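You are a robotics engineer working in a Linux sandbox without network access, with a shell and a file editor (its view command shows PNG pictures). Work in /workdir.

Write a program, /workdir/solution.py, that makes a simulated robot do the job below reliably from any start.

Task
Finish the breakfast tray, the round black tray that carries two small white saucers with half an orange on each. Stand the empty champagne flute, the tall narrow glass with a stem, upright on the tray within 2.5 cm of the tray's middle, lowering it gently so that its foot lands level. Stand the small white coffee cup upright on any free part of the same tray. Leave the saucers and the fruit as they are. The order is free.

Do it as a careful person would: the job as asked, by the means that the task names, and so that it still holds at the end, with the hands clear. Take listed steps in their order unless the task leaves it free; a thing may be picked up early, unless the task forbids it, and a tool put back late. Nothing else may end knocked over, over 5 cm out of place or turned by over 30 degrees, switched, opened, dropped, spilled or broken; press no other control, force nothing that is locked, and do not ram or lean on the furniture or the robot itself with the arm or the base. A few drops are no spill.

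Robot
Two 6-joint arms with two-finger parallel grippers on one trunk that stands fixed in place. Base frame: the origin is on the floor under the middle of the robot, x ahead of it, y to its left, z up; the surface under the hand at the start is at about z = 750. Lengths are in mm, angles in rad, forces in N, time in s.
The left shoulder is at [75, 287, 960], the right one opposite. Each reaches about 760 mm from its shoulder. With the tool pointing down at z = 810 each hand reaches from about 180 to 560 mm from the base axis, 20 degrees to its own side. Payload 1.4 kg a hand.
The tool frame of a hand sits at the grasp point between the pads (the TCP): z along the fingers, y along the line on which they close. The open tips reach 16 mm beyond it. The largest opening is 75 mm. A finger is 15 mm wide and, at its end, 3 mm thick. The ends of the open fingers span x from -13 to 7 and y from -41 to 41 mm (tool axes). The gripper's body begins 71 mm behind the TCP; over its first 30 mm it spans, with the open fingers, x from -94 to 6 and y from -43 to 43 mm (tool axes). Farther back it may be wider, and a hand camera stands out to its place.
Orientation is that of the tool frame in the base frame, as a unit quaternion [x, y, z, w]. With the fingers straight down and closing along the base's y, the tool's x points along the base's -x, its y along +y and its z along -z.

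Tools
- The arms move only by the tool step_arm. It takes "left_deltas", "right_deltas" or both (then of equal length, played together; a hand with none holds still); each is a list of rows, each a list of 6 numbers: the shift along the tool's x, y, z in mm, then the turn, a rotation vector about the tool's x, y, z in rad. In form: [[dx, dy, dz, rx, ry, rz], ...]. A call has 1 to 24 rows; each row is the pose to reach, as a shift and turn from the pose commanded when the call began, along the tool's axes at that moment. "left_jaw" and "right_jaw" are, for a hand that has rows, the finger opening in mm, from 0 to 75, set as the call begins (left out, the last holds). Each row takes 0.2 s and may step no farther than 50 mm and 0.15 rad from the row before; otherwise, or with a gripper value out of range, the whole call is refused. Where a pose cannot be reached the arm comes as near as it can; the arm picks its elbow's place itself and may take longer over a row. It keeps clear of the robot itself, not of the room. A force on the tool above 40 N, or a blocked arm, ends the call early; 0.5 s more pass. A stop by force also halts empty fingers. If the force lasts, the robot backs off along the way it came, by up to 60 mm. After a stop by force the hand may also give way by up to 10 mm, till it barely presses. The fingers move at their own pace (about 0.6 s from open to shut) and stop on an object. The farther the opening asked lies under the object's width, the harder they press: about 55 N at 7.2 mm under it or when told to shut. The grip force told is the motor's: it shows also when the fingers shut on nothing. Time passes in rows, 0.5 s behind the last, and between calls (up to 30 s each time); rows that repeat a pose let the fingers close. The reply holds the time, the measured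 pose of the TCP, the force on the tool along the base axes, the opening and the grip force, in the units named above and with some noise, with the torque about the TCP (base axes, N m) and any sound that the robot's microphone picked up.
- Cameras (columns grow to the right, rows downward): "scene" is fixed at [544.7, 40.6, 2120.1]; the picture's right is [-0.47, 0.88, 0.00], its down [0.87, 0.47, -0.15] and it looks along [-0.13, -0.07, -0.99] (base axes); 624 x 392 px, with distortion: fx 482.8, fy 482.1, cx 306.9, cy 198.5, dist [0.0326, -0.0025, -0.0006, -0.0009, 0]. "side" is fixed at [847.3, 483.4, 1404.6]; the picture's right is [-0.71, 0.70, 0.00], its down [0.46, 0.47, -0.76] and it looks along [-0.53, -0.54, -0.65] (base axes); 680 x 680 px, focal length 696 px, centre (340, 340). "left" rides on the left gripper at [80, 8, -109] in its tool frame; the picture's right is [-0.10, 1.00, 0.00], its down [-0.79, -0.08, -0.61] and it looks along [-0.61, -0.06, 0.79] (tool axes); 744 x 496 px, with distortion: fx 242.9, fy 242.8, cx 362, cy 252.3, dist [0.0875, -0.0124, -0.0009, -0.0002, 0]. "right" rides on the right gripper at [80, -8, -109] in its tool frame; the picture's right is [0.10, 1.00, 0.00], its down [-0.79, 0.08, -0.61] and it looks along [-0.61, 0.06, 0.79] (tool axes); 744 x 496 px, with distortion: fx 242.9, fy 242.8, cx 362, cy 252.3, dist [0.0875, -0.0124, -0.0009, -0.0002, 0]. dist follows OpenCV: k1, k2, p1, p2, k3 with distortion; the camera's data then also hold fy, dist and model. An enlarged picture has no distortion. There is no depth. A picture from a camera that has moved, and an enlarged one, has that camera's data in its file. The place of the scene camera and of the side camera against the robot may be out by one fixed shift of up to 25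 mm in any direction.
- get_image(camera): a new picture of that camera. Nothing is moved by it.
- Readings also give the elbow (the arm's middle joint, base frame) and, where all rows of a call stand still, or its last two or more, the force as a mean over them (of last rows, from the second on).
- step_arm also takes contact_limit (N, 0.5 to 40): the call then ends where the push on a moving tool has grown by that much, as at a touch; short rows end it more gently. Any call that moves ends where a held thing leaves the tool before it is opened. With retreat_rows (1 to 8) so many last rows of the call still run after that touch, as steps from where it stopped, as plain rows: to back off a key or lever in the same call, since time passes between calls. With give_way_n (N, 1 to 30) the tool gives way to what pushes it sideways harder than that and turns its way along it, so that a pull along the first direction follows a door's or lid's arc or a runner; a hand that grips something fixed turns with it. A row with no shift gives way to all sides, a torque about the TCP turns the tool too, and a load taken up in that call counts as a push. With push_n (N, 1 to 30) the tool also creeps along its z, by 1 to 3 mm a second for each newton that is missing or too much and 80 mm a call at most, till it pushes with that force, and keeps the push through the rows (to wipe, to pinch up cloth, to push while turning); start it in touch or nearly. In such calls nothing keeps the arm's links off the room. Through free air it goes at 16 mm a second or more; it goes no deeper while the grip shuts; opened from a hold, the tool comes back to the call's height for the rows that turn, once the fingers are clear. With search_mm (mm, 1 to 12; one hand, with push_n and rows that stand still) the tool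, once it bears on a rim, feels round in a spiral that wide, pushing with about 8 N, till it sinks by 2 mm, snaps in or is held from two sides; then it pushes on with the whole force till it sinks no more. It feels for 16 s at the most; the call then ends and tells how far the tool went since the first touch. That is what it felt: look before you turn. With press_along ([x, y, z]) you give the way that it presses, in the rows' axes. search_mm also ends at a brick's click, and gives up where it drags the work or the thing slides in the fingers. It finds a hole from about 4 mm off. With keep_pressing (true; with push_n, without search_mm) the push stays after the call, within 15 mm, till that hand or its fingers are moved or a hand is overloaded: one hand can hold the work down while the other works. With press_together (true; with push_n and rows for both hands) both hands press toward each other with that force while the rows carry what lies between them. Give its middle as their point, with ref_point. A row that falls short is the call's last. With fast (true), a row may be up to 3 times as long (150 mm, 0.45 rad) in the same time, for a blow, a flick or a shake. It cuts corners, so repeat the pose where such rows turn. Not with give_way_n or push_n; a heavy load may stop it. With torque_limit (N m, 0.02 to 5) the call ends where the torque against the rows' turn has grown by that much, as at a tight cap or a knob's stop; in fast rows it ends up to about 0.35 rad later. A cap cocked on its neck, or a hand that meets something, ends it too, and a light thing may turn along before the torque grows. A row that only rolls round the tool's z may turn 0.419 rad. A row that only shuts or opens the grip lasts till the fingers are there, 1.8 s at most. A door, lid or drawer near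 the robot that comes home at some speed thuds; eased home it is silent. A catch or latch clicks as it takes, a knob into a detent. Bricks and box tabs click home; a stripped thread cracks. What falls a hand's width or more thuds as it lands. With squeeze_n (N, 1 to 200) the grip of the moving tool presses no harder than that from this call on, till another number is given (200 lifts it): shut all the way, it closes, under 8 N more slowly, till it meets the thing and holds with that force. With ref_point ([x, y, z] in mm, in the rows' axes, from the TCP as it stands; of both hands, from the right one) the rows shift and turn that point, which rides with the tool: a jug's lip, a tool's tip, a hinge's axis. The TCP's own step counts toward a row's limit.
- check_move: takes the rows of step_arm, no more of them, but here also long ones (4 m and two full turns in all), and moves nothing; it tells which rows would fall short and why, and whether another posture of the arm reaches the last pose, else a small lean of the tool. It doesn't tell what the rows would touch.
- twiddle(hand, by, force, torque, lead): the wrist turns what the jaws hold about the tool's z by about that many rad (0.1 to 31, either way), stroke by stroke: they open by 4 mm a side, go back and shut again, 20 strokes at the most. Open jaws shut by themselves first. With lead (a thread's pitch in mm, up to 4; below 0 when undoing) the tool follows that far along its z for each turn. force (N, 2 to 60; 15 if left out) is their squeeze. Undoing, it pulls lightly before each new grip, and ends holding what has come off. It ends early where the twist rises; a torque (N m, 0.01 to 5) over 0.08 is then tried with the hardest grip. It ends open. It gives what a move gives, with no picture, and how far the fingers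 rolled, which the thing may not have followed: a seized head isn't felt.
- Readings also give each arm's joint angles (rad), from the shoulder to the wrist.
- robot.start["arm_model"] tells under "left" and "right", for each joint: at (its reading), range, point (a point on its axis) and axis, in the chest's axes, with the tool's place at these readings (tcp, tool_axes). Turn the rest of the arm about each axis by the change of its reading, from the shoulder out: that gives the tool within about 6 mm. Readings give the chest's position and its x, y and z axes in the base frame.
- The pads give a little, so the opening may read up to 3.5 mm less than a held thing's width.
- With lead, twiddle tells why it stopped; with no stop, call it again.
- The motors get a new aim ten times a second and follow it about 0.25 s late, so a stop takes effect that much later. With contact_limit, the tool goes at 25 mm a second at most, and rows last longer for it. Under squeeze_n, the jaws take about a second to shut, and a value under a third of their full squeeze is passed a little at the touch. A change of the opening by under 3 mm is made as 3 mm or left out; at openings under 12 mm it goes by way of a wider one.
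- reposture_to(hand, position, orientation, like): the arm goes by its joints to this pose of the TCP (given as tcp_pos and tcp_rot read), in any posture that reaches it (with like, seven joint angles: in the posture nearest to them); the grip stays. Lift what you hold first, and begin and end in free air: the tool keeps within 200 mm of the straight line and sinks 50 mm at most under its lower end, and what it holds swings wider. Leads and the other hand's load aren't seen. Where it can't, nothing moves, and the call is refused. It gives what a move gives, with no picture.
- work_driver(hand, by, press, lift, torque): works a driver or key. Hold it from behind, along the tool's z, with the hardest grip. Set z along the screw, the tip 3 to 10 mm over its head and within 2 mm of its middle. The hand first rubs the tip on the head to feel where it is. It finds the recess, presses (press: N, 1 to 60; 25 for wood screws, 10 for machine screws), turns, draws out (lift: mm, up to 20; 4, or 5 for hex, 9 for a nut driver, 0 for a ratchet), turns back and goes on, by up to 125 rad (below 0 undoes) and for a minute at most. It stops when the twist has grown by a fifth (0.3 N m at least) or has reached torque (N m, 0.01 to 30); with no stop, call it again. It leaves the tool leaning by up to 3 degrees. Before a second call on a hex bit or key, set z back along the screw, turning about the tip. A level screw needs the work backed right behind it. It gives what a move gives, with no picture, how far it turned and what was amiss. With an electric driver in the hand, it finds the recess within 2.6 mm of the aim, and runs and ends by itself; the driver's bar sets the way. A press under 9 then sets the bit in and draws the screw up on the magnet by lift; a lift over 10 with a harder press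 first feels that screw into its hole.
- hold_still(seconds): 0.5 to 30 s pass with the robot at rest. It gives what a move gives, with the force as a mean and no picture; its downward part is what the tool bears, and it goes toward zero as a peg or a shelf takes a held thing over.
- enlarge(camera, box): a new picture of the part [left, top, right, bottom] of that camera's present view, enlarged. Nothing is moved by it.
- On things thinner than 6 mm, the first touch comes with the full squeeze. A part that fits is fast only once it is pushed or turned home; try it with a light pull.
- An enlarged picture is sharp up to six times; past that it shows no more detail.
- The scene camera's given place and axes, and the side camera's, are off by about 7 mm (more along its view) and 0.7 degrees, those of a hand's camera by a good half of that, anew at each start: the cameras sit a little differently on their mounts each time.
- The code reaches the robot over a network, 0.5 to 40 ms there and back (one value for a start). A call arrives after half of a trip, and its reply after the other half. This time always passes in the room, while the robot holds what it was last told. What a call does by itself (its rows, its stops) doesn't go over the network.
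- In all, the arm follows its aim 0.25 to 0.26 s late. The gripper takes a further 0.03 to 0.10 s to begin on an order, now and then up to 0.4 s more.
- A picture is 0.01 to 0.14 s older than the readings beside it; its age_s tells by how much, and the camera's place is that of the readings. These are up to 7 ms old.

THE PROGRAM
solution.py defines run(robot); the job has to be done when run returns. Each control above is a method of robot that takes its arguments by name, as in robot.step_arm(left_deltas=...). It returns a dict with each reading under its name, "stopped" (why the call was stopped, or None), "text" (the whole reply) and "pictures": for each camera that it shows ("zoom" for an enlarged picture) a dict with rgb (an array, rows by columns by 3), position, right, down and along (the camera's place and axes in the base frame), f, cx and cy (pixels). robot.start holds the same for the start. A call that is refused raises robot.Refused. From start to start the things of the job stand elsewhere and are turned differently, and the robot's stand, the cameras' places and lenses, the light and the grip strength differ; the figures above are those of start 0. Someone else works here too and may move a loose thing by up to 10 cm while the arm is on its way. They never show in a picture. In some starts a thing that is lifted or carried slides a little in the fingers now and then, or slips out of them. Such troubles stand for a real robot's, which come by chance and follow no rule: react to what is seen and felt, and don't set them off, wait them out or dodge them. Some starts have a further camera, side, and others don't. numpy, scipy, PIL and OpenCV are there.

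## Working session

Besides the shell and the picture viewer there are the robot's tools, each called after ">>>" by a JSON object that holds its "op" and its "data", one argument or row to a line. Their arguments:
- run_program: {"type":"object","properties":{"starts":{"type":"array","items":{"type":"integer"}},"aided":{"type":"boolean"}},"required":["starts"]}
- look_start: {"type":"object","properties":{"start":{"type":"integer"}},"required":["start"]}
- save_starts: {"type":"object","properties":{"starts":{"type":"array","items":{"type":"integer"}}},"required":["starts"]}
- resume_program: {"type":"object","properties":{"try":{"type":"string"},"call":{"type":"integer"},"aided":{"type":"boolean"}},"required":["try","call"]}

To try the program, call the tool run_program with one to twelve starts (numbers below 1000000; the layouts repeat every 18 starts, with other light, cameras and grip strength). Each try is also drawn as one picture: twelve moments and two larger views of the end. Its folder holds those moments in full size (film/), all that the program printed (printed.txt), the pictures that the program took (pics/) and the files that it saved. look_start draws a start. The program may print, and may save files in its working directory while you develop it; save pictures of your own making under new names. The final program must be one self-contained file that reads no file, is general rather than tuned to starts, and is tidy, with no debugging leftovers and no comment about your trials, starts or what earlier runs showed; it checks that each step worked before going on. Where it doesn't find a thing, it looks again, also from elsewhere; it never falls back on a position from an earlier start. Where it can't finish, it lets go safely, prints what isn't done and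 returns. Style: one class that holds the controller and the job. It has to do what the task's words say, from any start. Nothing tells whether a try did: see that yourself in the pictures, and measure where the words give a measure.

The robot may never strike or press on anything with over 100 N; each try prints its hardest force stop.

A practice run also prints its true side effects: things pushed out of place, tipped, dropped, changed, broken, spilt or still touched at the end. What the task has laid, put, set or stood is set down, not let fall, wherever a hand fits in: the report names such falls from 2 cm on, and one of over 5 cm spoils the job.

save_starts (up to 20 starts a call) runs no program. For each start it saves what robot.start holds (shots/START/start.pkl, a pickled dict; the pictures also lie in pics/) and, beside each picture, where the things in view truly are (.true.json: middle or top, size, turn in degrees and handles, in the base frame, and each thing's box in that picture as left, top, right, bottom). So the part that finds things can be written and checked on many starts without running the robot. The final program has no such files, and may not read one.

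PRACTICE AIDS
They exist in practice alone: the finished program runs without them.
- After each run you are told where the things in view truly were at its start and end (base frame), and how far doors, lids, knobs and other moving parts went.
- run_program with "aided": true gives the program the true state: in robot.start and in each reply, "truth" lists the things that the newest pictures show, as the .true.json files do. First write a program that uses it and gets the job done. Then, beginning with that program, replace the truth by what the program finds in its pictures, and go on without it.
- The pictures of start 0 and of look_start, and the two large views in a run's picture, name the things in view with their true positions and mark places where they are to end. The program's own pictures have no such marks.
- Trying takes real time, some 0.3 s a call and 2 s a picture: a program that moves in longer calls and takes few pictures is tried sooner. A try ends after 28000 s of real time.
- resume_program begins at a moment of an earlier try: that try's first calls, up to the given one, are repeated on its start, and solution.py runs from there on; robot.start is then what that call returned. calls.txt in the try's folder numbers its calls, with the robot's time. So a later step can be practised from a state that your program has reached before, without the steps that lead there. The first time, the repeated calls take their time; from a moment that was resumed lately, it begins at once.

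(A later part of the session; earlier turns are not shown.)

```bash
cd /workdir/dev; cat a_vision.py
```

```text
"""Finish the breakfast tray: stand the champagne flute in its middle and the coffee cup beside it.

All the things are round, so they are found by fitting circles of known size to the pictures.
The fixed camera surveys the table. A hand's readings are some degrees off, so each hand learns
its true pose from how its own camera sees the tray. One hand carries; the other watches the
carried thing, so that it can be levelled before it is set down.

Lengths are in mm and angles in rad. A pose is a position and a matrix whose columns are the axes.
"""
from types import SimpleNamespace

import cv2
import numpy as np
from scipy.spatial.transform import Rotation

DEG = np.pi / 180
UP = np.array([0.0, 0.0, 1.0])

TABLE_Z = 750.0
TRAVEL_Z = 1020.0  # a hand at this height passes over everything on the table
WORK_MIDDLE, WORK_RADIUS = np.array([480.0, 0.0, TABLE_Z]), 480.0
OPEN = 75.0

TRAY = SimpleNamespace(radius=175.0, bottom_radius=166.0, rim=22.5, floor=4.0)
SAUCER = SimpleNamespace(radius=57.7, rim=13.7, fruit_radius=36.0, fruit_top=40.0)

# rings: radius, height and width of the bright bands by which a thing is seen.
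FLUTE = SimpleNamespace(
    name="champagne flute", radius=31.0, sweep=31.0, height=205.0,
    rings=((29.8, 1.5, 2.6), (23.6, 203.7, 2.6)), likeness=0.3,
    grip_height=148.0, grip_width=50.0, squeeze=25.0,
    pitches=np.array([25, 30, 20, 15]) * DEG)
CUP = SimpleNamespace(
    name="coffee cup", radius=33.0, sweep=45.0, height=58.0,
    rings=((31.4, 58.0, 3.0),), likeness=0.55,
    grip_height=43.0, grip_width=65.0, squeeze=30.0,
    pitches=np.array([55, 62, 48, 69, 76, 42, 83]) * DEG)
HANDLE = SimpleNamespace(reach=57.5, top=51.0)

# Outline of the open finger on the tool's +y side, as its own camera sees it (tool frame).
FINGER_INNER = np.array([[-3.8, 37.5, 15.0], [-22.3, 37.5, -7.7], [-39.3, 37.5, -34.0]])
FINGER_OUTER = np.array([[6.0, 39.8, 14.0], [6.0, 44.5, -12.0], [6.0, 57.9, -44.0]])

# What parts a hand's true pose from its reading: six joint offsets, a shift of the tool, the
# fixed camera's shift against the robot, and a shift and turn that change along the way.
ERROR_SPREAD = np.r_[np.array([0.8, 0.8, 0.8, 2.5, 2.5, 2.5]) * DEG, 5, 5, 5, 20, 20, 5,
                     2.5, 2.5, 2.5, np.full(3, 0.5 * DEG)]


# ---------------------------------------------------------------- geometry

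def turn(vector):
    """Rotation matrix (or matrices) of a rotation vector."""
    return Rotation.from_rotvec(vector).as_matrix()


def turn_vector(matrix):
    return Rotation.from_matrix(matrix).as_rotvec()


def heading(yaw):
    """Level unit vector(s) at this yaw."""
    return np.stack([np.cos(yaw), np.sin(yaw), np.zeros_like(yaw)], -1)


def bearing(vector):
    return np.arctan2(vector[..., 1], vector[..., 0])


def level_distance(a, b):
    return np.linalg.norm((a - b)[..., :2], axis=-1)


def circle(count):
    return heading(np.arange(count) * 2 * np.pi / count)


def disc_grid(centre, radius, step):
    """Points of a level grid within radius of centre."""
    ticks = np.arange(-(radius // step), radius // step + 1) * step
    x, y = np.meshgrid(ticks, ticks)
    inside = np.hypot(x, y) <= radius
    return centre + np.stack([x[inside], y[inside], 0 * x[inside]], -1)


# ---------------------------------------------------------------- pictures

def make_view(picture):
    """A picture with its camera, and the two channels in which edges are looked for."""
    red, green, blue = cv2.split(cv2.GaussianBlur(np.float32(picture["rgb"]), (0, 0), 0.7))
    return SimpleNamespace(
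        eye=np.array(picture["position"], float),
        axes=np.array([picture["right"], picture["down"], picture["along"]], float),
        focal=np.array([picture["f"], picture.get("fy", picture["f"])]),
        centre=np.array([picture["cx"], picture["cy"]]) - 0.5,
        dist=np.array(picture.get("dist", np.zeros(5)), float),
        light=np.log(0.4 * green + 0.6 * blue + 25) / 0.3,
        cool=(blue - red) / 25,
        free=np.ones(red.shape, np.float32))


def altered(record, **changes):
    return SimpleNamespace(**{**vars(record), **changes})


def displaced(view, error, pivot):
    """The view with its camera shifted by error[:3] and turned about pivot by error[3:6]."""
    rotation = turn(error[3:6])
    return altered(view, axes=view.axes @ rotation.T,
                   eye=pivot + rotation @ (view.eye - pivot) + error[:3])


def project(view, points):
    local = (points - view.eye) @ view.axes.T
    depth = np.maximum(local[..., 2], 1.0)
    x, y = local[..., 0] / depth, local[..., 1] / depth
    k1, k2, p1, p2, k3 = view.dist
    r2 = np.minimum(x * x + y * y, 3.5)
    gain = 1 + r2 * (k1 + r2 * (k2 + r2 * k3)) + 2 * np.clip(p1 * y + p2 * x, -0.1, 0.1)
    return np.stack([x * gain + p2 * r2, y * gain + p1 * r2], -1) * view.focal + view.centre


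def sample(image, pixels):
    """Interpolated values of the image at any array of pixels; 0 outside it."""
    flat = np.clip(pixels.reshape(-1, 2), -1e4, 1e4)
    table = np.zeros((len(flat) // 1024 + 1, 1024, 2), np.float32)
    table.reshape(-1, 2)[:len(flat)] = flat
    values = cv2.remap(image, table, None, cv2.INTER_LINEAR)
    return values.ravel()[:len(flat)].reshape(pixels.shape[:-1])


def normals(tangents, outward):
    """Unit normals of a curve in a picture, on the side that outward points to."""
    normal = tangents[..., ::-1] * [1, -1]
    normal /= np.linalg.norm(normal, axis=-1, keepdims=True) + 1e-9
    return normal * np.sign((normal * outward).sum(-1, keepdims=True))


def outline(view, centres, radius, count, tilt=np.eye(3)):
    """Pixels and outward normals of the circle(s) about these centres."""
    pixels = project(view, centres[..., None, :] + radius * circle(count) @ tilt.T)
    tangents = np.roll(pixels, -1, -2) - np.roll(pixels, 1, -2)
    return pixels, normals(tangents, pixels - pixels.mean(-2, keepdims=True))


def pixels_per_mm(view, point):
    return view.focal[0] / max((point - view.eye) @ view.axes[2], 30.0)


def seen_mean(view, pixels, values):
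    """Mean of the clipped values over the visible part of each outline; small parts count less."""
    seen = sample(view.free, pixels) > 0.99
    return (np.clip(values, -0.3, 1) * seen).sum(-1) / np.maximum(seen.sum(-1), 0.5 * seen.shape[-1])


def best_places(score, places, count=1, apart=40.0):
    """The best-scoring places that lie apart from each other, as (place, score) pairs."""
    scores = np.concatenate([score(places[k:k + 4000]) for k in range(0, len(places), 4000)])
    found = []
    for _ in range(count):
        best = np.argmax(scores)
        found.append((places[best], scores[best]))
        scores[level_distance(places, places[best]) < apart] = -1
    return found


# ---------------------------------------------------------------- fitting models to edges

def edge(view, channel, pixels, normal, use=True):
    """A curve across which the channel is expected to fall along the normal."""
    return SimpleNamespace(view=view, image=getattr(view, channel), pixels=pixels,
                           normal=normal, use=use)


def measure_edge(curve, reach):
    """For each point: offset of the best edge along its normal, its strength, and if it is seen."""
    offsets = np.arange(-reach - 1, reach + 1.1, 0.25)
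    line = curve.pixels[:, None] + curve.normal[:, None] * offsets[:, None]
    values = sample(curve.image, line)
    fall, offsets = values[:, :-8] - values[:, 8:], offsets[4:-4]
    best = np.argmax(np.tanh(fall / 2) * np.exp(-0.3 * (offsets / reach) ** 2), 1)
    seen = (sample(curve.view.free, line).min(1) > 0.99) & curve.use
    return offsets[best], np.clip(2 * fall[np.arange(len(best)), best] - 0.1, 0, 1) * seen, seen


def fit_edges(model, mean, cov, reaches, start=None):
    """Robustly fit model(x), a list of edges, to the pictures under a Gaussian prior on x.

    Gives x, its covariance, the number of edge points in view and the share of them that fit.
    """
    root = np.linalg.cholesky(cov)
    x = np.array(mean if start is None else start, float)
    for reach in reaches:
        curves = model(x)
        offset, strength, seen = map(np.concatenate, zip(*[measure_edge(c, reach) for c in curves]))
        pixels = np.concatenate([c.pixels for c in curves])
        normal = np.concatenate([c.normal for c in curves])
        nudged = [np.concatenate([c.pixels for c in model(x + 1e-3 * step)]) for step in root.T]
        slope = 1e3 * ((np.array(nudged) - pixels) * normal).sum(-1).T * seen[:, None]
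        change = np.zeros(len(x))
        for scale in np.geomspace(max(reach / 2, 1.2), 1.2, 6):
            weight = strength / (1 + ((offset - slope @ change) / scale) ** 2) ** 2
            information = slope.T @ (slope * weight[:, None]) + np.eye(len(x))
            change = np.linalg.solve(
                information, slope.T @ (weight * offset) - np.linalg.solve(root, x - mean))
        x = x + root @ change
    return SimpleNamespace(x=x, cov=root @ np.linalg.inv(information) @ root.T,
                           seen=seen.sum(), support=weight.sum() / max(seen.sum(), 1))


def spread(*deviations):
    """Covariance of independent values with these standard deviations."""
    return np.diag(np.square(deviations, dtype=float))


# ---------------------------------------------------------------- the tray

def tray_score(view, centres):
    """How much each place looks like the middle of a black disc on wood."""
    inner = project(view, centres[:, None] + (TRAY.radius - 14) * circle(48) + TRAY.rim * UP)
    outer = project(view, centres[:, None] + (TRAY.radius + 14) * circle(48) + TRAY.rim / 2 * UP)
    return seen_mean(view, outer, (sample(view.cool, inner) - sample(view.cool, outer)) / 1.5)


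def saucer_score(view, centres):
    """How much each place looks like a white saucer with an orange on it."""
    dark, white, fruit = (project(view, centres[:, None] + radius * circle(32) + height * UP)
                          for radius, height in ((SAUCER.radius + 5, SAUCER.rim),
                                                 (SAUCER.radius - 5, SAUCER.rim), (20, 32)))
    return seen_mean(view, dark, np.minimum(sample(view.light, white) - sample(view.light, dark),
                                            sample(view.cool, white) - sample(view.cool, fruit)) / 2)


def tray_edges(view, tray):
    pixels, normal = outline(view, tray.centre + TRAY.rim * UP, TRAY.radius, 90)
    bottom, _ = outline(view, tray.centre, TRAY.bottom_radius, 90)
    edges = [edge(view, "cool", pixels, normal, use=((bottom - pixels) * normal).sum(1) < 0)]
    for saucer in tray.saucers:
        pixels, normal = outline(view, saucer + SAUCER.rim * UP, SAUCER.radius, 40)
        edges.append(edge(view, "light", pixels + 0.4 * normal, normal))
    return edges


def find_tray(view, near, radius, height_doubt=0.01):
    """The tray and its saucers, or None. Its apparent size also tells how far it lies from the
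    camera: rise is how much higher than the table it seems, within about height_doubt."""
    (centre, score), = best_places(lambda p: tray_score(view, p), disc_grid(near, radius, 6))
    saucers = best_places(lambda p: saucer_score(view, p), disc_grid(centre, 140, 2), 2, 100)
    places = np.array([centre] + [place for place, likeness in saucers if likeness > 0.35])
    if score < 0.4 or len(places) < 2:
        return None

    def tray_at(x, rise):
        shifted = places + np.c_[x.reshape(-1, 2), np.full(len(places), rise)]
        return SimpleNamespace(centre=shifted[0], saucers=shifted[1:])

    doubts = [height_doubt] + [10] * 2 * len(places)
    reach = max(3, 12 * pixels_per_mm(view, centre))
    fit = fit_edges(lambda x: tray_edges(view, tray_at(x[1:], x[0])), np.zeros(len(doubts)),
                    spread(*doubts), np.geomspace(reach, 2, 5))
    return altered(tray_at(fit.x[1:], 0), rise=fit.x[0]) if fit.support > 0.5 else None


def rough_turn(view, tray, pivot):
    """The turn of a hand's camera about pivot that best lays the tray's colours on the picture."""
    patches = [(tray.centre + 160 * circle(40) + 20 * UP, view.cool - 0.5 * view.light),
               (tray.centre + 195 * circle(40) + 10 * UP, -view.cool)]
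    for saucer in tray.saucers:
        patches += [(saucer + 47 * circle(14) + 14 * UP, 0.5 * view.cool + 0.25 * view.light),
                    (saucer + 20 * circle(8) + 32 * UP, -0.5 * view.cool)]
    ticks = np.arange(-10.5, 10.6, 1.5) * DEG
    turns = np.stack(np.meshgrid(ticks, ticks, ticks), -1).reshape(-1, 3)
    score = -3 * (turns ** 2).sum(1)
    for points, image in patches:
        pixels = project(view, (points - pivot) @ turn(turns) + pivot)
        seen = sample(view.free, pixels)
        score += ((sample(image, pixels) * seen).sum(1) + image.mean()) / (seen.sum(1) + 1)
    return turns[np.argmax(score)]


# ---------------------------------------------------------------- flute, cup and fingers

def ring_score(view, kind, ring, bases):
    """How much one of a thing's bright rings shows, for each of these places of its base."""
    radius, height, width = ring
    centres = bases + height * UP
    pixels, normal = outline(view, centres, radius, 36)
    gap = max(2.0, 1.2 * width * pixels_per_mm(view, centres.mean(0))) * normal
    band = sample(view.light, pixels)
    outside = band - sample(view.light, pixels + gap)
    inside = band - sample(view.light, pixels - gap)
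    if kind is CUP:
        inside += np.clip(sample(view.cool, pixels - gap) - sample(view.cool, pixels + gap), -1, 0.6)
    return seen_mean(view, pixels + gap, 1.5 * np.minimum(outside, inside))


def thing_score(view, kind, bases):
    """How much each place looks like the base of this thing, standing upright."""
    scores = np.array([ring_score(view, kind, ring, bases) for ring in kind.rings])
    return (scores.mean(0) + scores.min(0)) / 2


def ring_edges(view, rings, base, tilt=np.eye(3)):
    edges = []
    for radius, height, width in rings:
        centre = base + height * tilt[:, 2]
        pixels, normal = outline(view, centre, radius, 60, tilt)
        half = np.hypot(1.2, width / 2 * pixels_per_mm(view, centre)) * normal
        edges += [edge(view, "light", pixels + half, normal),
                  edge(view, "light", pixels - half, -normal)]
    return edges


def handle_scores(view, base):
    """How much a pale bar shows beside the cup, for each of 120 directions."""
    out = circle(120)[:, None]
    bar = base + HANDLE.top * UP + out * np.linspace(38, 50, 5)[:, None]
    pale = view.light + view.cool
    left, middle, right = (sample(pale, project(view, bar + side * np.cross(UP, out)))
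                           for side in (7, 0, -7))
    return seen_mean(view, project(view, bar), (middle - np.maximum(left, right)) / 3)


def surroundings(kind, base, margin):
    """Points that enclose a thing with a margin."""
    ring = base + (kind.radius + margin) * circle(12)
    return np.vstack([ring - margin / 2 * UP, ring + kind.height * UP])


def find_thing(view, kind, near, radius):
    """The upright thing within radius of near, with its base and (a cup's) handle, or None."""
    (base, score), = best_places(lambda p: thing_score(view, kind, p), disc_grid(near, radius, 1.5))
    fit = fit_edges(lambda x: ring_edges(view, kind.rings, base + [*x[:2], 0], turn([*x[2:], 0])),
                    np.zeros(4), spread(3, 3, 0.7 * DEG, 0.7 * DEG), (4, 3, 2))
    base = base + [*fit.x[:2], 0]
    note("find", kind.name, base, score, fit.support, np.argmax(handle_scores(view, base)) * 3, handle_scores(view, base).max())
    if score < kind.likeness or fit.support < 0.5:
        return None
    handle = np.argmax(handle_scores(view, base)) * 3 * DEG if kind is CUP else 0.0
    return SimpleNamespace(kind=kind, base=base, handle=handle)


def finger_edges(view):
    """The open fingers' outlines in a view whose camera is given in the tool frame."""
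    edges = []
    for side in (1, -1):
        for corners, inward in ((FINGER_INNER, side), (FINGER_OUTER, -side)):
            for first, last in zip(corners, corners[1:]):
                pixels = project(view, np.linspace(first, last, 12) * [1, side, 1])
                edges.append(edge(view, "light", pixels,
                                  normals(np.gradient(pixels, axis=0), [inward, 0])))
    return edges


def find_mount(view):
    """How far a hand's camera sits from its given place, from where it sees its own fingers."""
    def edges(shift):
        return finger_edges(altered(view, eye=view.eye + shift))

    fits = [fit_edges(edges, np.zeros(3), spread(3, 3, 3), (6, 4, 2, 2), start=shift)
            for shift in np.vstack([np.zeros(3), 4 * np.eye(3), -4 * np.eye(3)])]
    return max(fits, key=lambda fit: fit.support)
```

```bash
cd /workdir/dev; cat b_arm.py; cat d_debug.py
```

```text
# ---------------------------------------------------------------- the arm and its room

def tool_axes(yaw, pitch):
    """Tool axes with the fingers pitched down along this yaw and closing level."""
    yaw, pitch = np.broadcast_arrays(yaw, pitch)
    along = heading(yaw) * np.cos(pitch)[..., None] - UP * np.sin(pitch)[..., None]
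    across = heading(yaw + np.pi / 2)
    return np.stack([np.cross(across, along), across, along], -1)


def make_arm(model, chest):
    """The moving joints of an arm's model, in the base frame."""
    moving = np.any(model["axis"], axis=1)
    points = np.array(model["point"])[moving] + chest
    return SimpleNamespace(
        moving=moving, at=np.array(model["at"])[moving], limits=np.array(model["range"])[moving],
        points=points, axes=np.array(model["axis"])[moving], shoulder=points[0],
        tcp=np.array(model["tcp"]) + chest, tool=np.array(model["tool_axes"]).T)


def arm_chain(arm, angles):
    """For rows of joint angles: the tool's pose, its Jacobian and the joints' places."""
    rotation, shift = np.tile(np.eye(3), (len(angles), 1, 1)), np.zeros((len(angles), 3))
    points, axes = [], []
    for point, axis, angle in zip(arm.points, arm.axes, (angles - arm.at).T):
        points.append(rotation @ point + shift)
        axes.append(rotation @ axis)
        rotation = rotation @ turn(np.outer(angle, axis))
        shift = points[-1] - rotation @ point
    tcp, points, axes = rotation @ arm.tcp + shift, np.stack(points, 1), np.stack(axes, 1)
    jacobian = np.concatenate([np.cross(axes, tcp[:, None] - points), axes], 2).transpose(0, 2, 1)
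    return SimpleNamespace(tcp=tcp, tool=rotation @ arm.tool, jacobian=jacobian, points=points)


def solve_arm(arm, positions, axes):
    """Joint angles for rows of poses, and whether each pose is in reach with some to spare."""
    angles = np.tile(arm.at, (len(positions), 1))
    angles[:, 0] += arm.axes[0, 2] * (bearing(positions - arm.shoulder)
                                      - bearing(arm.points[3] - arm.shoulder))
    angles[:, 3:] = arm.limits[3:].mean(1)
    weight = np.array([1, 1, 1, 200, 200, 200])
    for _ in range(25):
        chain = arm_chain(arm, angles)
        miss = weight * np.c_[positions - chain.tcp, turn_vector(axes @ chain.tool.transpose(0, 2, 1))]
        slope = chain.jacobian.transpose(0, 2, 1) * weight
        step = np.linalg.solve(slope @ slope.transpose(0, 2, 1) + 200 * np.eye(6),
                               slope @ miss[..., None])[..., 0]
        step /= np.maximum(1, np.abs(step).max(1, keepdims=True) / 0.4)
        angles = np.clip(angles + step, *(arm.limits + [0.08, -0.08]).T)
    links = np.linalg.norm(np.diff(arm.points[1:4], axis=0), axis=1).sum()
    stretch = np.linalg.norm(chain.points[:, 3] - chain.points[:, 1], axis=1)
    return angles, (np.linalg.norm(miss, axis=1) < 1) & (stretch < links - 10)


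def error_basis(arm, angles):
    """How the terms of ERROR_SPREAD shift and turn the true tool away from its reading."""
    chain = arm_chain(arm, angles)
    basis = np.zeros((len(angles), 6, len(ERROR_SPREAD)))
    basis[:, :, :6] = chain.jacobian
    basis[:, :3, 3:6] *= 0.2
    basis[:, :3, 6:9] = chain.tool
    basis[:, :3, 9:12] = np.eye(3)
    basis[:, :, 12:] = np.eye(6)
    return basis


def gripper_parts(opening):
    """Points filling each convex part of a hand, in the tool frame."""
    half = opening / 2
    parts = [((-8, 7, side * half, side * (half + 4), 16), (-64, 7, side * half, side * (half + 28), -71))
             for side in (1, -1)]
    parts += [((-94, 7, -66, 66, -71), (-94, 7, -66, 66, -105)),
              ((-80, -8, -36, 36, -105), (-125, -8, -36, 36, -135)),
              ((-125, -8, -36, 36, -135), (-125, -8, -36, 36, -200)),
              ((-8, 98, -24, 24, -94), (-8, 98, -24, 24, -135))]
    a, b, c = (grid.reshape(-1, 1) for grid in np.mgrid[0:1:4j, 0:1:5j, 0:1:4j])
    points = []
    for front, back in parts:
        x0, x1, y0, y1, z = np.hsplit(front + c * np.subtract(back, front), 5)
        points.append(np.hstack([x0 + a * (x1 - x0), y0 + b * (y1 - y0), z]))
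    return points


def mask_hand(view, position, axes, opening):
    """Mark what a hand covers in the view."""
    for part in gripper_parts(opening)[:3]:
        hull = cv2.convexHull(np.int32(np.clip(project(view, position + part @ axes.T), -9999, 9999)))
        cv2.fillConvexPoly(view.free, hull, 0)
        cv2.polylines(view.free, [hull], True, 0, 5)


def post(base, radius, height):
    """An obstacle as an upright cylinder: x, y, top and radius."""
    return [base[0], base[1], base[2] + height, radius]


def thing_posts(thing):
    posts = [post(thing.base, thing.kind.grip_width / 2, thing.kind.height),
             post(thing.base, thing.kind.radius, 8)]
    if thing.kind is CUP:
        posts.append(post(thing.base + (HANDLE.reach - 10) * heading(thing.handle), 10, HANDLE.top))
    return posts


def clearance(points, posts):
    """Least distance of each set of points from the obstacles."""
    gaps = [np.hypot(np.maximum(level_distance(points, np.array([x, y, top])) - radius, 0),
                     np.maximum(points[..., 2] - top, 0)).min(-1) for x, y, top, radius in posts]
    return np.min(gaps, axis=0)


def hand_clearance(positions, axes, posts):
    points = np.vstack(gripper_parts(OPEN))
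    return clearance(positions[:, None] + points @ axes.transpose(0, 2, 1), posts)


def between(first, last, shares):
    """Poses at these shares of the straight way from one pose to another."""
    swing = turn(np.outer(shares, turn_vector(last[1] @ first[1].T)))
    return first[0] + np.outer(shares, last[0] - first[0]), swing @ first[1]


def at_height(position, z):
    return position * [1, 1, 0] + z * UP


def approach(kind, base, yaw, pitch):
    """Poses high over, just before and at the grip of a thing standing at base."""
    axes = tool_axes(yaw, pitch)
    grip = base + kind.grip_height * UP + 0 * heading(yaw)
    before = grip - (90 * heading(yaw) if kind is FLUTE else 70 * axes[..., 2])
    over = at_height(before, TRAVEL_Z), tool_axes(yaw, np.clip(pitch, 55 * DEG, 70 * DEG))
    return over, (before, axes), (grip, axes)


def crowding(gap):
    """Cost of passing a thing at this distance."""
    return np.where(gap < 6, np.inf, (np.maximum(45 - gap, 0) / 15) ** 2)


# ======== development harness
import pickle as _pk,time as _tm,traceback as _tb
np.set_printoptions(precision=1,suppress=True,linewidth=250)
_LOG=[];_REC=[];_T=[0];PEEK=True
def note(*a):
    _LOG.append(f'{len(_REC):3d} {_T[0]:5.1f} '+' '.join(('%.2f'%x if isinstance(x,(float,np.floating)) else ' '.join(str(x).split())) for x in a))
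class _Rec:
    def __init__(s,r): s.r=r;s.start=r.start;s.Refused=r.Refused;s.aided='truth' in r.start
    def __getattr__(s,name):
        def call(**k):
            o=getattr(s.r,name)(**k);_T[0]=o.get('time_s',_T[0]);_REC.append((name,k,_slim(o)))
            ex=[l for l in o['text'].split('\n') if not l.startswith(('left_','right_','chest','time_s','left joints','right joints','every row')) and 'times;' not in l and l]
            if (ex and name!='get_image') or o['stopped']: note('  TEXT',name,o['stopped'],str(ex)[:200])
            return o
        return call
def _slim(o): return {**o,'pictures':{c:{a:b for a,b in p.items() if a!='rgb'} for c,p in o['pictures'].items()}}
def peek(job,label,hand,thing):
    if not(job.robot.aided and PEEK): return
    wide=make_view(job.robot.start['pictures']['scene']);wide.eye=wide.eye-job.scene_drop*UP
    job.picture('scene',wide,surroundings(thing.kind,thing.base,50))
    T={t['name']:t for t in _REC[-1][2].get('truth',[])};t=T.get(thing.kind.name);tr=[x for x in job.robot.start['truth'] if x['name']=='round tray'][0]
    note('  TRUE',label,t and (np.array(t['centre'])-T.get('round tray',tr)['centre'])[:2],t and (t['foot_top_z'][0]-750,'tilt',t['tilt'],'yaw',t['yaw']),'w',job.opening(hand),job.reading[hand.name+'_finger_force'])
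def run(robot):
    t=_tm.process_time();import builtins;global print
    print=lambda *a:(note('PRINT',*a),builtins.print(*a))
    try: BreakfastTray(_Rec(robot)).run()
    except Exception: note(_tb.format_exc());raise
    finally:
        note('cpu',_tm.process_time()-t)
        open('log.txt','w').write('\n'.join(_LOG)+'\n');_pk.dump((_slim(robot.start),_REC),open('rec.pkl','wb'))
```

```bash
cd /workdir/dev; cat c_job.py
```

```text
# ---------------------------------------------------------------- controller and job

class BreakfastTray:
    """Drives the two hands and does the job. A step that fails raises RuntimeError."""

    def __init__(self, robot):
        self.robot = robot
        self.reading = robot.start
        self.hands = [self.make_hand("right", -1), self.make_hand("left", 1)]
        self.scene_drop = 0.0
        self.tray = None
        self.things = {}

    def make_hand(self, name, side):
        hand = SimpleNamespace(
            name=name, side=side,
            arm=make_arm(self.reading["arm_model"][name], self.reading["chest position"]),
            error=np.zeros(len(ERROR_SPREAD)), cov=spread(*ERROR_SPREAD), looked_from=None,
            mount=np.zeros(3), finger_pictures=[], load=None, way_out=[])
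        hand.aim = self.read_pose(hand)
        return hand

    def other(self, hand):
        return self.hands[hand is self.hands[0]]

    # ------------------------------------------------------------ moving

    def read_pose(self, hand):
        return (np.array(self.reading[hand.name + "_tcp_pos"]),
                Rotation.from_quat(self.reading[hand.name + "_tcp_rot"]).as_matrix())

    def opening(self, hand):
        return self.reading[hand.name + "_width"]

    def present_basis(self, hand):
        angles = np.array(self.reading[hand.name + "_joint angles"])[hand.arm.moving]
        return error_basis(hand.arm, angles[None])[0]

    def true_pose(self, hand):
        position, axes = self.read_pose(hand)
        error = self.present_basis(hand) @ hand.error
        return position + error[:3], turn(error[3:]) @ axes

    def as_read(self, hand, positions, axes):
        """The readings at which the hand truly has this pose, or rows of poses."""
        angles, _ = solve_arm(hand.arm, positions.reshape(-1, 3) - hand.error[9:12],
                              axes.reshape(-1, 3, 3))
        error = (error_basis(hand.arm, angles) @ hand.error).reshape(*positions.shape[:-1], 6)
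        return positions - error[..., :3], turn(-error[..., 3:]) @ axes

    def rows(self, hand, positions, axes):
        position, frame = hand.aim
        return np.c_[(positions - position) @ frame, turn_vector(frame.T @ axes)].tolist()

    def play(self, hand, positions, axes, jaw=None, **options):
        """Command these poses, one a row."""
        if jaw is not None:
            options[hand.name + "_jaw"] = jaw
        for first in range(0, len(positions), 24):
            part = positions[first:first + 24], axes[first:first + 24]
            options[hand.name + "_deltas"] = self.rows(hand, *part)
            self.reading = self.robot.step_arm(**options)
            if self.reading["stopped"] or "out of reach" in self.reading["text"]:
                hand.aim = self.read_pose(hand)
                raise RuntimeError(f"the {hand.name} hand stopped: "
                                   f"{self.reading['stopped'] or 'out of reach'}")
            hand.aim = part[0][-1], part[1][-1]

    def glide(self, hand, aim, speed, **options):
        """Command a straight way that starts and ends softly, at a mean speed in mm/s."""
        seconds = max(np.linalg.norm(aim[0] - hand.aim[0]) / speed,
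                      np.linalg.norm(turn_vector(aim[1] @ hand.aim[1].T)) / 0.45)
        time = np.linspace(0, 1, int(seconds / 0.2) + 2)[1:]
        self.play(hand, *between(hand.aim, aim, time * time * (3 - 2 * time)), **options)

    def move(self, hand, pose, speed=140, **options):
        self.glide(hand, self.as_read(hand, *pose), speed, **options)

    def nudge(self, hand, shift, swing=np.zeros(3), speed=40, **options):
        self.glide(hand, (hand.aim[0] + shift, turn(swing) @ hand.aim[1]), speed, **options)

    def settle(self, hand, pose, across=1.0):
        """Work off the joints' friction till the hand is at the pose, most of all across the fingers."""
        for _ in range(6):
            position, axes = self.true_pose(hand)
            miss, swing = pose[0] - position, turn_vector(pose[1] @ axes.T)
            if (abs(miss @ axes[:, 1]) < across and np.linalg.norm(miss) < 3.5
                    and np.linalg.norm(swing) < 0.9 * DEG):
                return
            self.nudge(hand, 0.8 * miss, 0.6 * swing)

    def set_jaw(self, hand, jaw, **options):
        self.play(hand, *between(hand.aim, hand.aim, np.ones(8)), jaw=jaw, **options)

    def can_follow(self, hand, poses):
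        """Whether the arm reaches these poses one after another, clear of the robot itself."""
        rows = self.rows(hand, *self.as_read(hand, *map(np.array, zip(*poses))))
        return "short" not in self.robot.check_move(**{hand.name + "_deltas": rows})["text"]

    def high_pose(self, hand, yaw, reach=330):
        """A pose above all the things, from which the hand's camera looks ahead and down."""
        return at_height(hand.arm.shoulder + reach * heading(yaw), TRAVEL_Z), tool_axes(yaw, 70 * DEG)

    def rise(self, hand):
        position, axes = self.true_pose(hand)
        if position[2] < TRAVEL_Z - 12:
            upright = tool_axes(bearing(axes[:, 1]) - np.pi / 2, min(np.arcsin(-axes[2, 2]), 70 * DEG))
            self.move(hand, (at_height(position, TRAVEL_Z), upright))

    def park(self, hand):
        """Take the hand up and out to its own side, out of the fixed camera's way."""
        pose = self.high_pose(hand, hand.side * 40 * DEG)
        if np.linalg.norm(pose[0] - self.true_pose(hand)[0]) > 20:
            self.rise(hand)
            self.move(hand, pose)

    # ------------------------------------------------------------ looking

    def picture(self, camera, wide=None, around=None):
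        """A new view: the whole picture, or the part of the view wide that holds the points around."""
        if wide is None:
            return make_view(self.robot.get_image(camera=camera)["pictures"][camera])
        pixels, size = project(wide, around), np.array(wide.free.shape[::-1])
        low = np.clip(pixels.min(0), 0, size - 30)
        box = [int(value) for value in (*low, *np.clip(pixels.max(0), low + 30, size))]
        view = make_view(self.robot.enlarge(camera=camera, box=box)["pictures"]["zoom"])
        return altered(view, eye=wide.eye, axes=wide.axes)

    def scene_view(self):
        view = self.picture("scene")
        return altered(view, eye=view.eye - self.scene_drop * UP)

    def hand_view(self, hand):
        """A new view from an open hand, placed by the readings; also refines the camera's mount."""
        view = self.picture(hand.name)
        position, axes = self.read_pose(hand)
        if self.opening(hand) > OPEN - 1 and len(hand.finger_pictures) < 6:
            hand.finger_pictures.append(view.light)
            fit = find_mount(altered(view, eye=(view.eye - position) @ axes, axes=view.axes @ axes,
                                     light=np.mean(hand.finger_pictures, axis=0)))
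            note("mount", hand.name, fit.x, fit.support)
            if fit.support > 0.5:
                hand.mount = fit.x
        view.eye = view.eye + axes @ hand.mount
        mask_hand(view, position, axes, self.opening(hand))
        if hand.looked_from is not None:
            kept = np.ones(len(ERROR_SPREAD))
            kept[12:] = np.exp(-(np.linalg.norm(position - hand.looked_from) + 10) / 400)
            hand.cov = hand.cov * np.outer(kept, kept) + spread(*ERROR_SPREAD) * (1 - kept ** 2)
            hand.looked_from = position
        return view

    def corrected(self, hand, view):
        return displaced(view, self.present_basis(hand) @ hand.error, self.read_pose(hand)[0])

    def learn_pose(self, hand, view, edges, reaches, doubts=(), first_turn=np.zeros(3)):
        """Fit the hand's true pose, and further unknowns with these doubts, to edges(view, unknowns).

        If the fit holds, the hand keeps what it has learnt and the unknowns are returned.
        """
        basis, pivot = self.present_basis(hand), self.read_pose(hand)[0]
        mean = np.r_[basis @ hand.error, np.zeros(len(doubts))]
        cov = spread(*np.ones(6), *doubts)
        cov[:6, :6] = basis @ hand.cov @ basis.T
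        start = mean.copy()
        start[3:6] += first_turn
        fit = fit_edges(lambda x: edges(displaced(view, x, pivot), x[6:]), mean, cov, reaches, start)
        note("learn", hand.name, (fit.x - mean)[:3], (fit.x - mean)[3:6] / DEG, fit.x[6:], fit.seen, fit.support)
        if fit.support < 0.45 or fit.seen < 40:
            return None
        gain = hand.cov @ basis.T @ np.linalg.inv(cov[:6, :6])
        hand.error = hand.error + gain @ (fit.x - mean)[:6]
        hand.cov = hand.cov + gain @ (fit.cov - cov)[:6, :6] @ gain.T
        hand.looked_from = pivot
        return fit.x[6:]

    def learn_from_tray(self, hand, view):
        """Correct the hand's pose by the tray in its view; tells whether the tray fitted."""
        def edges(moved, _):
            return tray_edges(moved, self.tray)

        if hand.looked_from is not None:
            return self.learn_pose(hand, view, edges, (10, 7, 5, 3, 2)) is not None
        rough = rough_turn(self.corrected(hand, view), self.tray, self.read_pose(hand)[0])
        return self.learn_pose(hand, view, edges, (14, 14, 10, 7, 5, 3, 2), (), rough) is not None

    def calibrate(self, hand):
        """Let the hand look at the tray, to learn how far its readings are off."""
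        yaw = bearing(self.tray.centre - hand.arm.shoulder)
        distance = level_distance(self.tray.centre, hand.arm.shoulder)
        for short, swing in ((190, 0), (240, 12 * DEG), (150, -12 * DEG)):
            self.move(hand, self.high_pose(hand, yaw + swing, np.clip(distance - short, 280, 460)))
            if self.learn_from_tray(hand, self.hand_view(hand)):
                return
        raise RuntimeError(f"the {hand.name} hand does not see the tray")

    def floor_z(self, place):
        on_tray = level_distance(place, self.tray.centre) < TRAY.bottom_radius
        return TABLE_Z + TRAY.floor * on_tray

    def survey_tray(self, wide):
        rough = find_tray(wide, WORK_MIDDLE, WORK_RADIUS, 20)
        if rough is not None:
            view = self.picture("scene", wide, rough.centre + (TRAY.radius + 25) * circle(16))
            self.tray = find_tray(view, rough.centre, 25, 20)
        if rough is None or self.tray is None:
            raise RuntimeError("the tray is not found")
        note("tray", self.tray.centre, self.tray.rise, self.tray.saucers - self.tray.centre)
        self.scene_drop += self.tray.rise
        wide.eye = wide.eye - self.tray.rise * UP

    def search(self, camera, wide, kind):
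        """Look closely at the likeliest places of a thing in a wide view."""
        places = disc_grid(WORK_MIDDLE, WORK_RADIUS, 2.5)
        for place, _ in best_places(lambda p: thing_score(wide, kind, p), places, 4):
            place = at_height(place, self.floor_z(place))
            thing = find_thing(self.picture(camera, wide, surroundings(kind, place, 45)), kind, place, 25)
            if thing is not None:
                return thing
        return None

    def survey(self):
        """Find the tray, the flute and the cup with the hands out of the way."""
        for hand in self.hands:
            self.park(hand)
        wide = self.scene_view()
        self.survey_tray(wide)
        self.things = {}
        for kind in (FLUTE, CUP):
            thing = self.search("scene", wide, kind)
            if thing is not None:
                self.things[kind.name] = thing

    def is_done(self, kind):
        thing = self.things.get(kind.name)
        if thing is None:
            return False
        distance = level_distance(thing.base, self.tray.centre)
        if kind is FLUTE:
            return distance < 20
        return (distance < TRAY.bottom_radius - 25
                and level_distance(self.tray.saucers, thing.base).min() > SAUCER.radius + 20)

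    # ------------------------------------------------------------ planning

    def obstacles(self, things):
        posts = [post(saucer, radius, top) for saucer in self.tray.saucers
                 for radius, top in ((SAUCER.radius, SAUCER.rim), (SAUCER.fruit_radius, SAUCER.fruit_top))]
        return posts + [each for thing in things for each in thing_posts(thing)]

    def spots(self, kind):
        """Where on the tray the thing may be stood, and the cost of each spot."""
        middle = self.tray.centre + TRAY.floor * UP
        if kind is FLUTE:
            return middle[None], np.zeros(1)
        spots = middle + 112 * circle(36)
        gap = level_distance(spots[:, None], self.tray.saucers).min(1) - SAUCER.radius - CUP.radius
        return spots[gap > 18], crowding(gap[gap > 18])

    def stances(self, hand, kind, bases, posts):
        """The hand's ways to reach a thing at any of these bases, with the cost of each."""
        index, swing, rank = (grid.ravel() for grid in np.meshgrid(
            np.arange(len(bases)), np.arange(-100, 101, 10) * DEG, np.arange(len(kind.pitches))))
        yaw, pitch = bearing(bases[index] - hand.arm.shoulder) + swing, kind.pitches[rank]
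        cost = (swing / (45 * DEG)) ** 2 + 0.1 * rank
        for positions, axes in approach(kind, bases[index], yaw, pitch)[::-1]:
            left = np.flatnonzero(np.isfinite(cost))
            if len(left):
                _, reached = solve_arm(hand.arm, *self.as_read(hand, positions[left], axes[left]))
                gap = hand_clearance(positions[left], axes[left], posts)
                cost[left] += np.where(reached, crowding(gap), np.inf)
        return [SimpleNamespace(index=index[k], base=bases[index[k]], yaw=yaw[k], pitch=pitch[k],
                                cost=cost[k]) for k in np.flatnonzero(np.isfinite(cost))]

    def carry_lift(self, kind, start, goal, posts):
        """Height of a carried thing's base that clears all below its straight way."""
        way = np.linspace(start, goal, 40)
        tops = [top for x, y, top, radius in posts
                if level_distance(way, np.array([x, y, top])).min() < radius + kind.sweep + 10]
        return max(tops + [TABLE_Z + TRAY.rim]) + 18

    def route(self, plan):
        """All the poses of a plan, in their order."""
        pick, place = (approach(plan.kind, s.base, s.yaw, s.pitch) for s in (plan.pick, plan.place))
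        z = plan.kind.grip_height + self.carry_lift(plan.kind, plan.pick.base, plan.place.base, plan.posts)
        return [*pick, *[(at_height(way[2][0], z), way[2][1]) for way in (pick, place)], *place[::-1]]

    def plans(self, hand, thing, others):
        """The hand's ways to bring a thing to the tray, unchecked between their poses."""
        kind, posts = thing.kind, self.obstacles(others)
        spots, spot_costs = self.spots(kind)
        places = self.stances(hand, kind, spots, posts)
        for pick in self.stances(hand, kind, thing.base[None], posts):
            if kind is CUP:
                from_fingers = np.arcsin(abs(np.cos(thing.handle - pick.yaw)))
                pick.cost += crowding(from_fingers / DEG * 1.5 - 70)
            for place in places:
                if place.pitch != pick.pitch:
                    continue
                result = altered(thing, base=place.base, handle=thing.handle + place.yaw - pick.yaw)
                cost = pick.cost + place.cost + spot_costs[place.index]
                if np.isfinite(cost):
                    yield SimpleNamespace(hand=hand, kind=kind, pick=pick, place=place, posts=posts,
                                          result=result, cost=cost)

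    def plan(self, thing, others):
        """The cheapest way to bring a thing to the tray whose whole route is free, or None."""
        plans = sorted((plan for hand in self.hands for plan in self.plans(hand, thing, others)),
                       key=lambda plan: plan.cost)
        for _ in range(40):
            if not plans:
                break
            plan, route = plans[0], self.route(plans[0])
            if self.is_free(plan, route):
                return plan
            if self.is_free(plan, route[:4]):
                plans = [other for other in plans if other.place is not plan.place]
            else:
                plans = [other for other in plans if other.pick is not plan.pick]
        return None

    def is_free(self, plan, route):
        gaps = [hand_clearance(*between(first, last, np.linspace(0, 1, 12)), plan.posts).min()
                for first, last in zip(route, route[1:])]
        return min(gaps) > 6 and self.can_follow(plan.hand, route)

    def next_plan(self):
        """The first step of the order that leaves the hands the most room."""
        choices = []
        for thing in self.things.values():
            if self.is_done(thing.kind):
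                continue
            others = [other for other in self.things.values() if other is not thing]
            first = self.plan(thing, others)
            if first is not None:
                later = [self.plan(other, [first.result]) for other in others
                         if not self.is_done(other.kind)]
                choices.append((first.cost + sum(100 if p is None else p.cost for p in later), first))
                note("order", thing.kind.name, first.cost, choices[-1][0])
        if not choices:
            raise RuntimeError("no thing that is left can be found and reached")
        return min(choices, key=lambda choice: choice[0])[1]

    # ------------------------------------------------------------ picking up

    def sight(self, hand, thing):
        """Check from the hand that the thing still stands there, and measure it against the hand."""
        view, kind = self.hand_view(hand), thing.kind
        self.learn_from_tray(hand, view)
        seen = self.corrected(hand, view)
        (base, score), = best_places(lambda p: ring_score(seen, kind, kind.rings[0], p),
                                     disc_grid(thing.base, 14, 1))
        note("sight", kind.name, base - thing.base, score)
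        shift = None
        if score > 0.25:
            shift = self.learn_pose(hand, view, lambda v, x: ring_edges(v, kind.rings[:1], base + [*x, 0]),
                                    (4, 3, 2), (4, 4))
        if shift is None:
            raise RuntimeError(f"the {kind.name} is not where it was seen")
        thing.base = base + [*shift, 0]

    def pick_up(self, plan):
        hand, kind, thing = plan.hand, plan.kind, self.things[plan.kind.name]

        def way():
            return approach(kind, thing.base, plan.pick.yaw, plan.pick.pitch)

        self.move(hand, way()[0], jaw=OPEN)
        self.sight(hand, thing)
        hand.way_out = [way()[0]]
        self.move(hand, way()[1], 100)
        for _ in range(2):
            self.settle(hand, way()[1])
            self.sight(hand, thing)
        over, before, grip = way()
        hand.way_out = [before, over]
        self.settle(hand, before)
        for share in (0.5, 0.75, 1.0):
            pose = before[0] + share * (grip[0] - before[0]), grip[1]
            self.nudge(hand, pose[0] - self.true_pose(hand)[0])
            self.settle(hand, pose)
        peek(self, "grip", hand, thing)
        self.set_jaw(hand, 0, squeeze_n=kind.squeeze)
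        position, axes = self.true_pose(hand)
        hand.load = SimpleNamespace(kind=kind, base=(thing.base - position) @ axes, up=UP @ axes)
        peek(self, "shut", hand, thing)
        self.check_grip(hand)

    def check_grip(self, hand):
        kind = hand.load.kind
        if abs(self.opening(hand) - kind.grip_width + 1) > 6:
            raise RuntimeError(f"the {kind.name} is not in the fingers")

    # ------------------------------------------------------------ setting down

    def load_pose(self, hand):
        """Base and axis of what the hand holds."""
        position, axes = self.true_pose(hand)
        return position + axes @ hand.load.base, axes @ hand.load.up

    def post_watcher(self, plan):
        """Bring the other hand to where its camera sees the tray from across the carrier's way."""
        watcher = self.other(plan.hand)
        for swing, distance in ((90, 195), (75, 195), (60, 195), (60, 250), (45, 170)):
            yaw = bearing(self.tray.centre - plan.hand.arm.shoulder) - watcher.side * swing * DEG
            pose = at_height(self.tray.centre - distance * heading(yaw), TRAVEL_Z), tool_axes(yaw, 62 * DEG)
            if self.can_follow(watcher, [pose]):
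                self.move(watcher, pose)
                if self.learn_from_tray(watcher, self.hand_view(watcher)):
                    return
        raise RuntimeError("the other hand cannot watch the tray")

    def watch(self, hand, wide):
        """Measure, in the other hand's view, how the load truly sits in the fingers."""
        watcher, kind = self.other(hand), hand.load.kind
        base, up = self.load_pose(hand)
        position, axes = self.true_pose(hand)
        view = self.picture(watcher.name, wide, surroundings(kind, base, 25))
        mask_hand(view, *self.true_pose(watcher), self.opening(watcher))
        held_at = base + kind.grip_height * up

        def pose(x):
            tilt = turn([*x[3:], 0]) @ turn(np.cross(UP, up))
            return held_at + x[:3] - kind.grip_height * tilt[:, 2], tilt

        fits = []
        for slide in (0, -10, -20):
            (place, _), = best_places(lambda p: ring_score(view, kind, kind.rings[0], p),
                                      disc_grid(base + slide * UP, 30, 1.5))
            fits.append(fit_edges(lambda x: ring_edges(view, kind.rings[:1], *pose(x)), np.zeros(5),
                                  spread(3, 3, 8, 4 * DEG, 4 * DEG), (8, 6, 4, 3, 2),
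                                  np.r_[place - base, 0, 0]))
        fit = max(fits, key=lambda fit: fit.support)
        note("watch", fit.x[:3], fit.x[3:] / DEG, fit.support, "base", pose(fit.x)[0] - self.tray.centre, "tilt", pose(fit.x)[1][:2, 2] / DEG)
        peek(self, "watch", hand, altered(hand.load, base=base))
        if fit.support < 0.35:
            return False
        base, tilt = pose(fit.x)
        hand.load.base, hand.load.up = (base - position) @ axes, tilt[:, 2] @ axes
        return True

    def level_pose(self, hand, base):
        """The hand's pose that holds its load upright with the base here."""
        axes = turn(np.cross(self.load_pose(hand)[1], UP)) @ self.true_pose(hand)[1]
        return base - axes @ hand.load.base, axes

    def lower(self, hand, floor):
        """Lower the load slowly till the hand no longer follows."""
        self.nudge(hand, -UP * max(self.load_pose(hand)[0][2] - floor - 5, 0), speed=12)
        for _ in range(9):
            self.nudge(hand, -2 * UP, speed=8)
            note("lower", self.load_pose(hand)[0][2] - floor, self.read_pose(hand)[0] - hand.aim[0], self.reading[hand.name + "_wrist_force"], self.reading[hand.name + "_ft_torque"], self.load_pose(hand)[1][:2] / DEG)

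    def let_go(self, hand):
        self.set_jaw(hand, OPEN)
        hand.load = None
        if self.opening(hand) < OPEN - 3:
            self.set_jaw(hand, OPEN)

    def back_out(self, hand):
        while hand.way_out:
            self.move(hand, hand.way_out[0], 50 if len(hand.way_out) > 1 else 100)
            hand.way_out.pop(0)

    def bring(self, plan):
        hand, kind, watcher = plan.hand, plan.kind, self.other(plan.hand)
        note("plan", hand.name, kind.name, plan.pick.pitch / DEG, plan.pick.yaw / DEG, plan.place.yaw / DEG, plan.place.base - self.tray.centre)
        self.post_watcher(plan)
        self.pick_up(plan)
        plan.pick.base = self.things[kind.name].base
        lifted, arrived = self.route(plan)[3:5]
        self.nudge(hand, UP * (lifted[0] - self.true_pose(hand)[0] + 3))
        self.check_grip(hand)
        peek(self, "lifted", hand, self.things[kind.name])
        self.move(hand, arrived, 90)
        self.check_grip(hand)
        view = self.hand_view(watcher)
        self.learn_from_tray(watcher, view)
        wide = self.corrected(watcher, view)
        spot = plan.place.base
        for _ in range(2):
            self.watch(hand, wide)
            self.settle(hand, self.level_pose(hand, spot + 16 * UP), 2)
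        self.lower(hand, spot[2])
        self.watch(hand, wide)
        position, axes = self.true_pose(hand)
        over, before, grip = approach(kind, spot, plan.place.yaw, plan.place.pitch)
        hand.way_out = [(before[0] + position - grip[0], axes), over]
        self.let_go(hand)
        peek(self, "open", hand, plan.result)
        self.back_out(hand)

    # ------------------------------------------------------------ the job

    def run(self):
        for _ in range(4):
            try:
                self.survey()
                if self.is_done(FLUTE) and self.is_done(CUP):
                    print("The flute and the cup stand on the tray.")
                    return
                for hand in self.hands:
                    if hand.looked_from is None:
                        self.calibrate(hand)
                self.bring(self.next_plan())
            except RuntimeError as trouble:
                print(f"Setback: {trouble}.")
                for hand in self.hands:
                    if hand.load is not None:
                        peek(self, "trouble", hand, altered(hand.load, base=self.load_pose(hand)[0]))
                        return
                    self.back_out(hand)


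def run(robot):
    BreakfastTray(robot).run()
```

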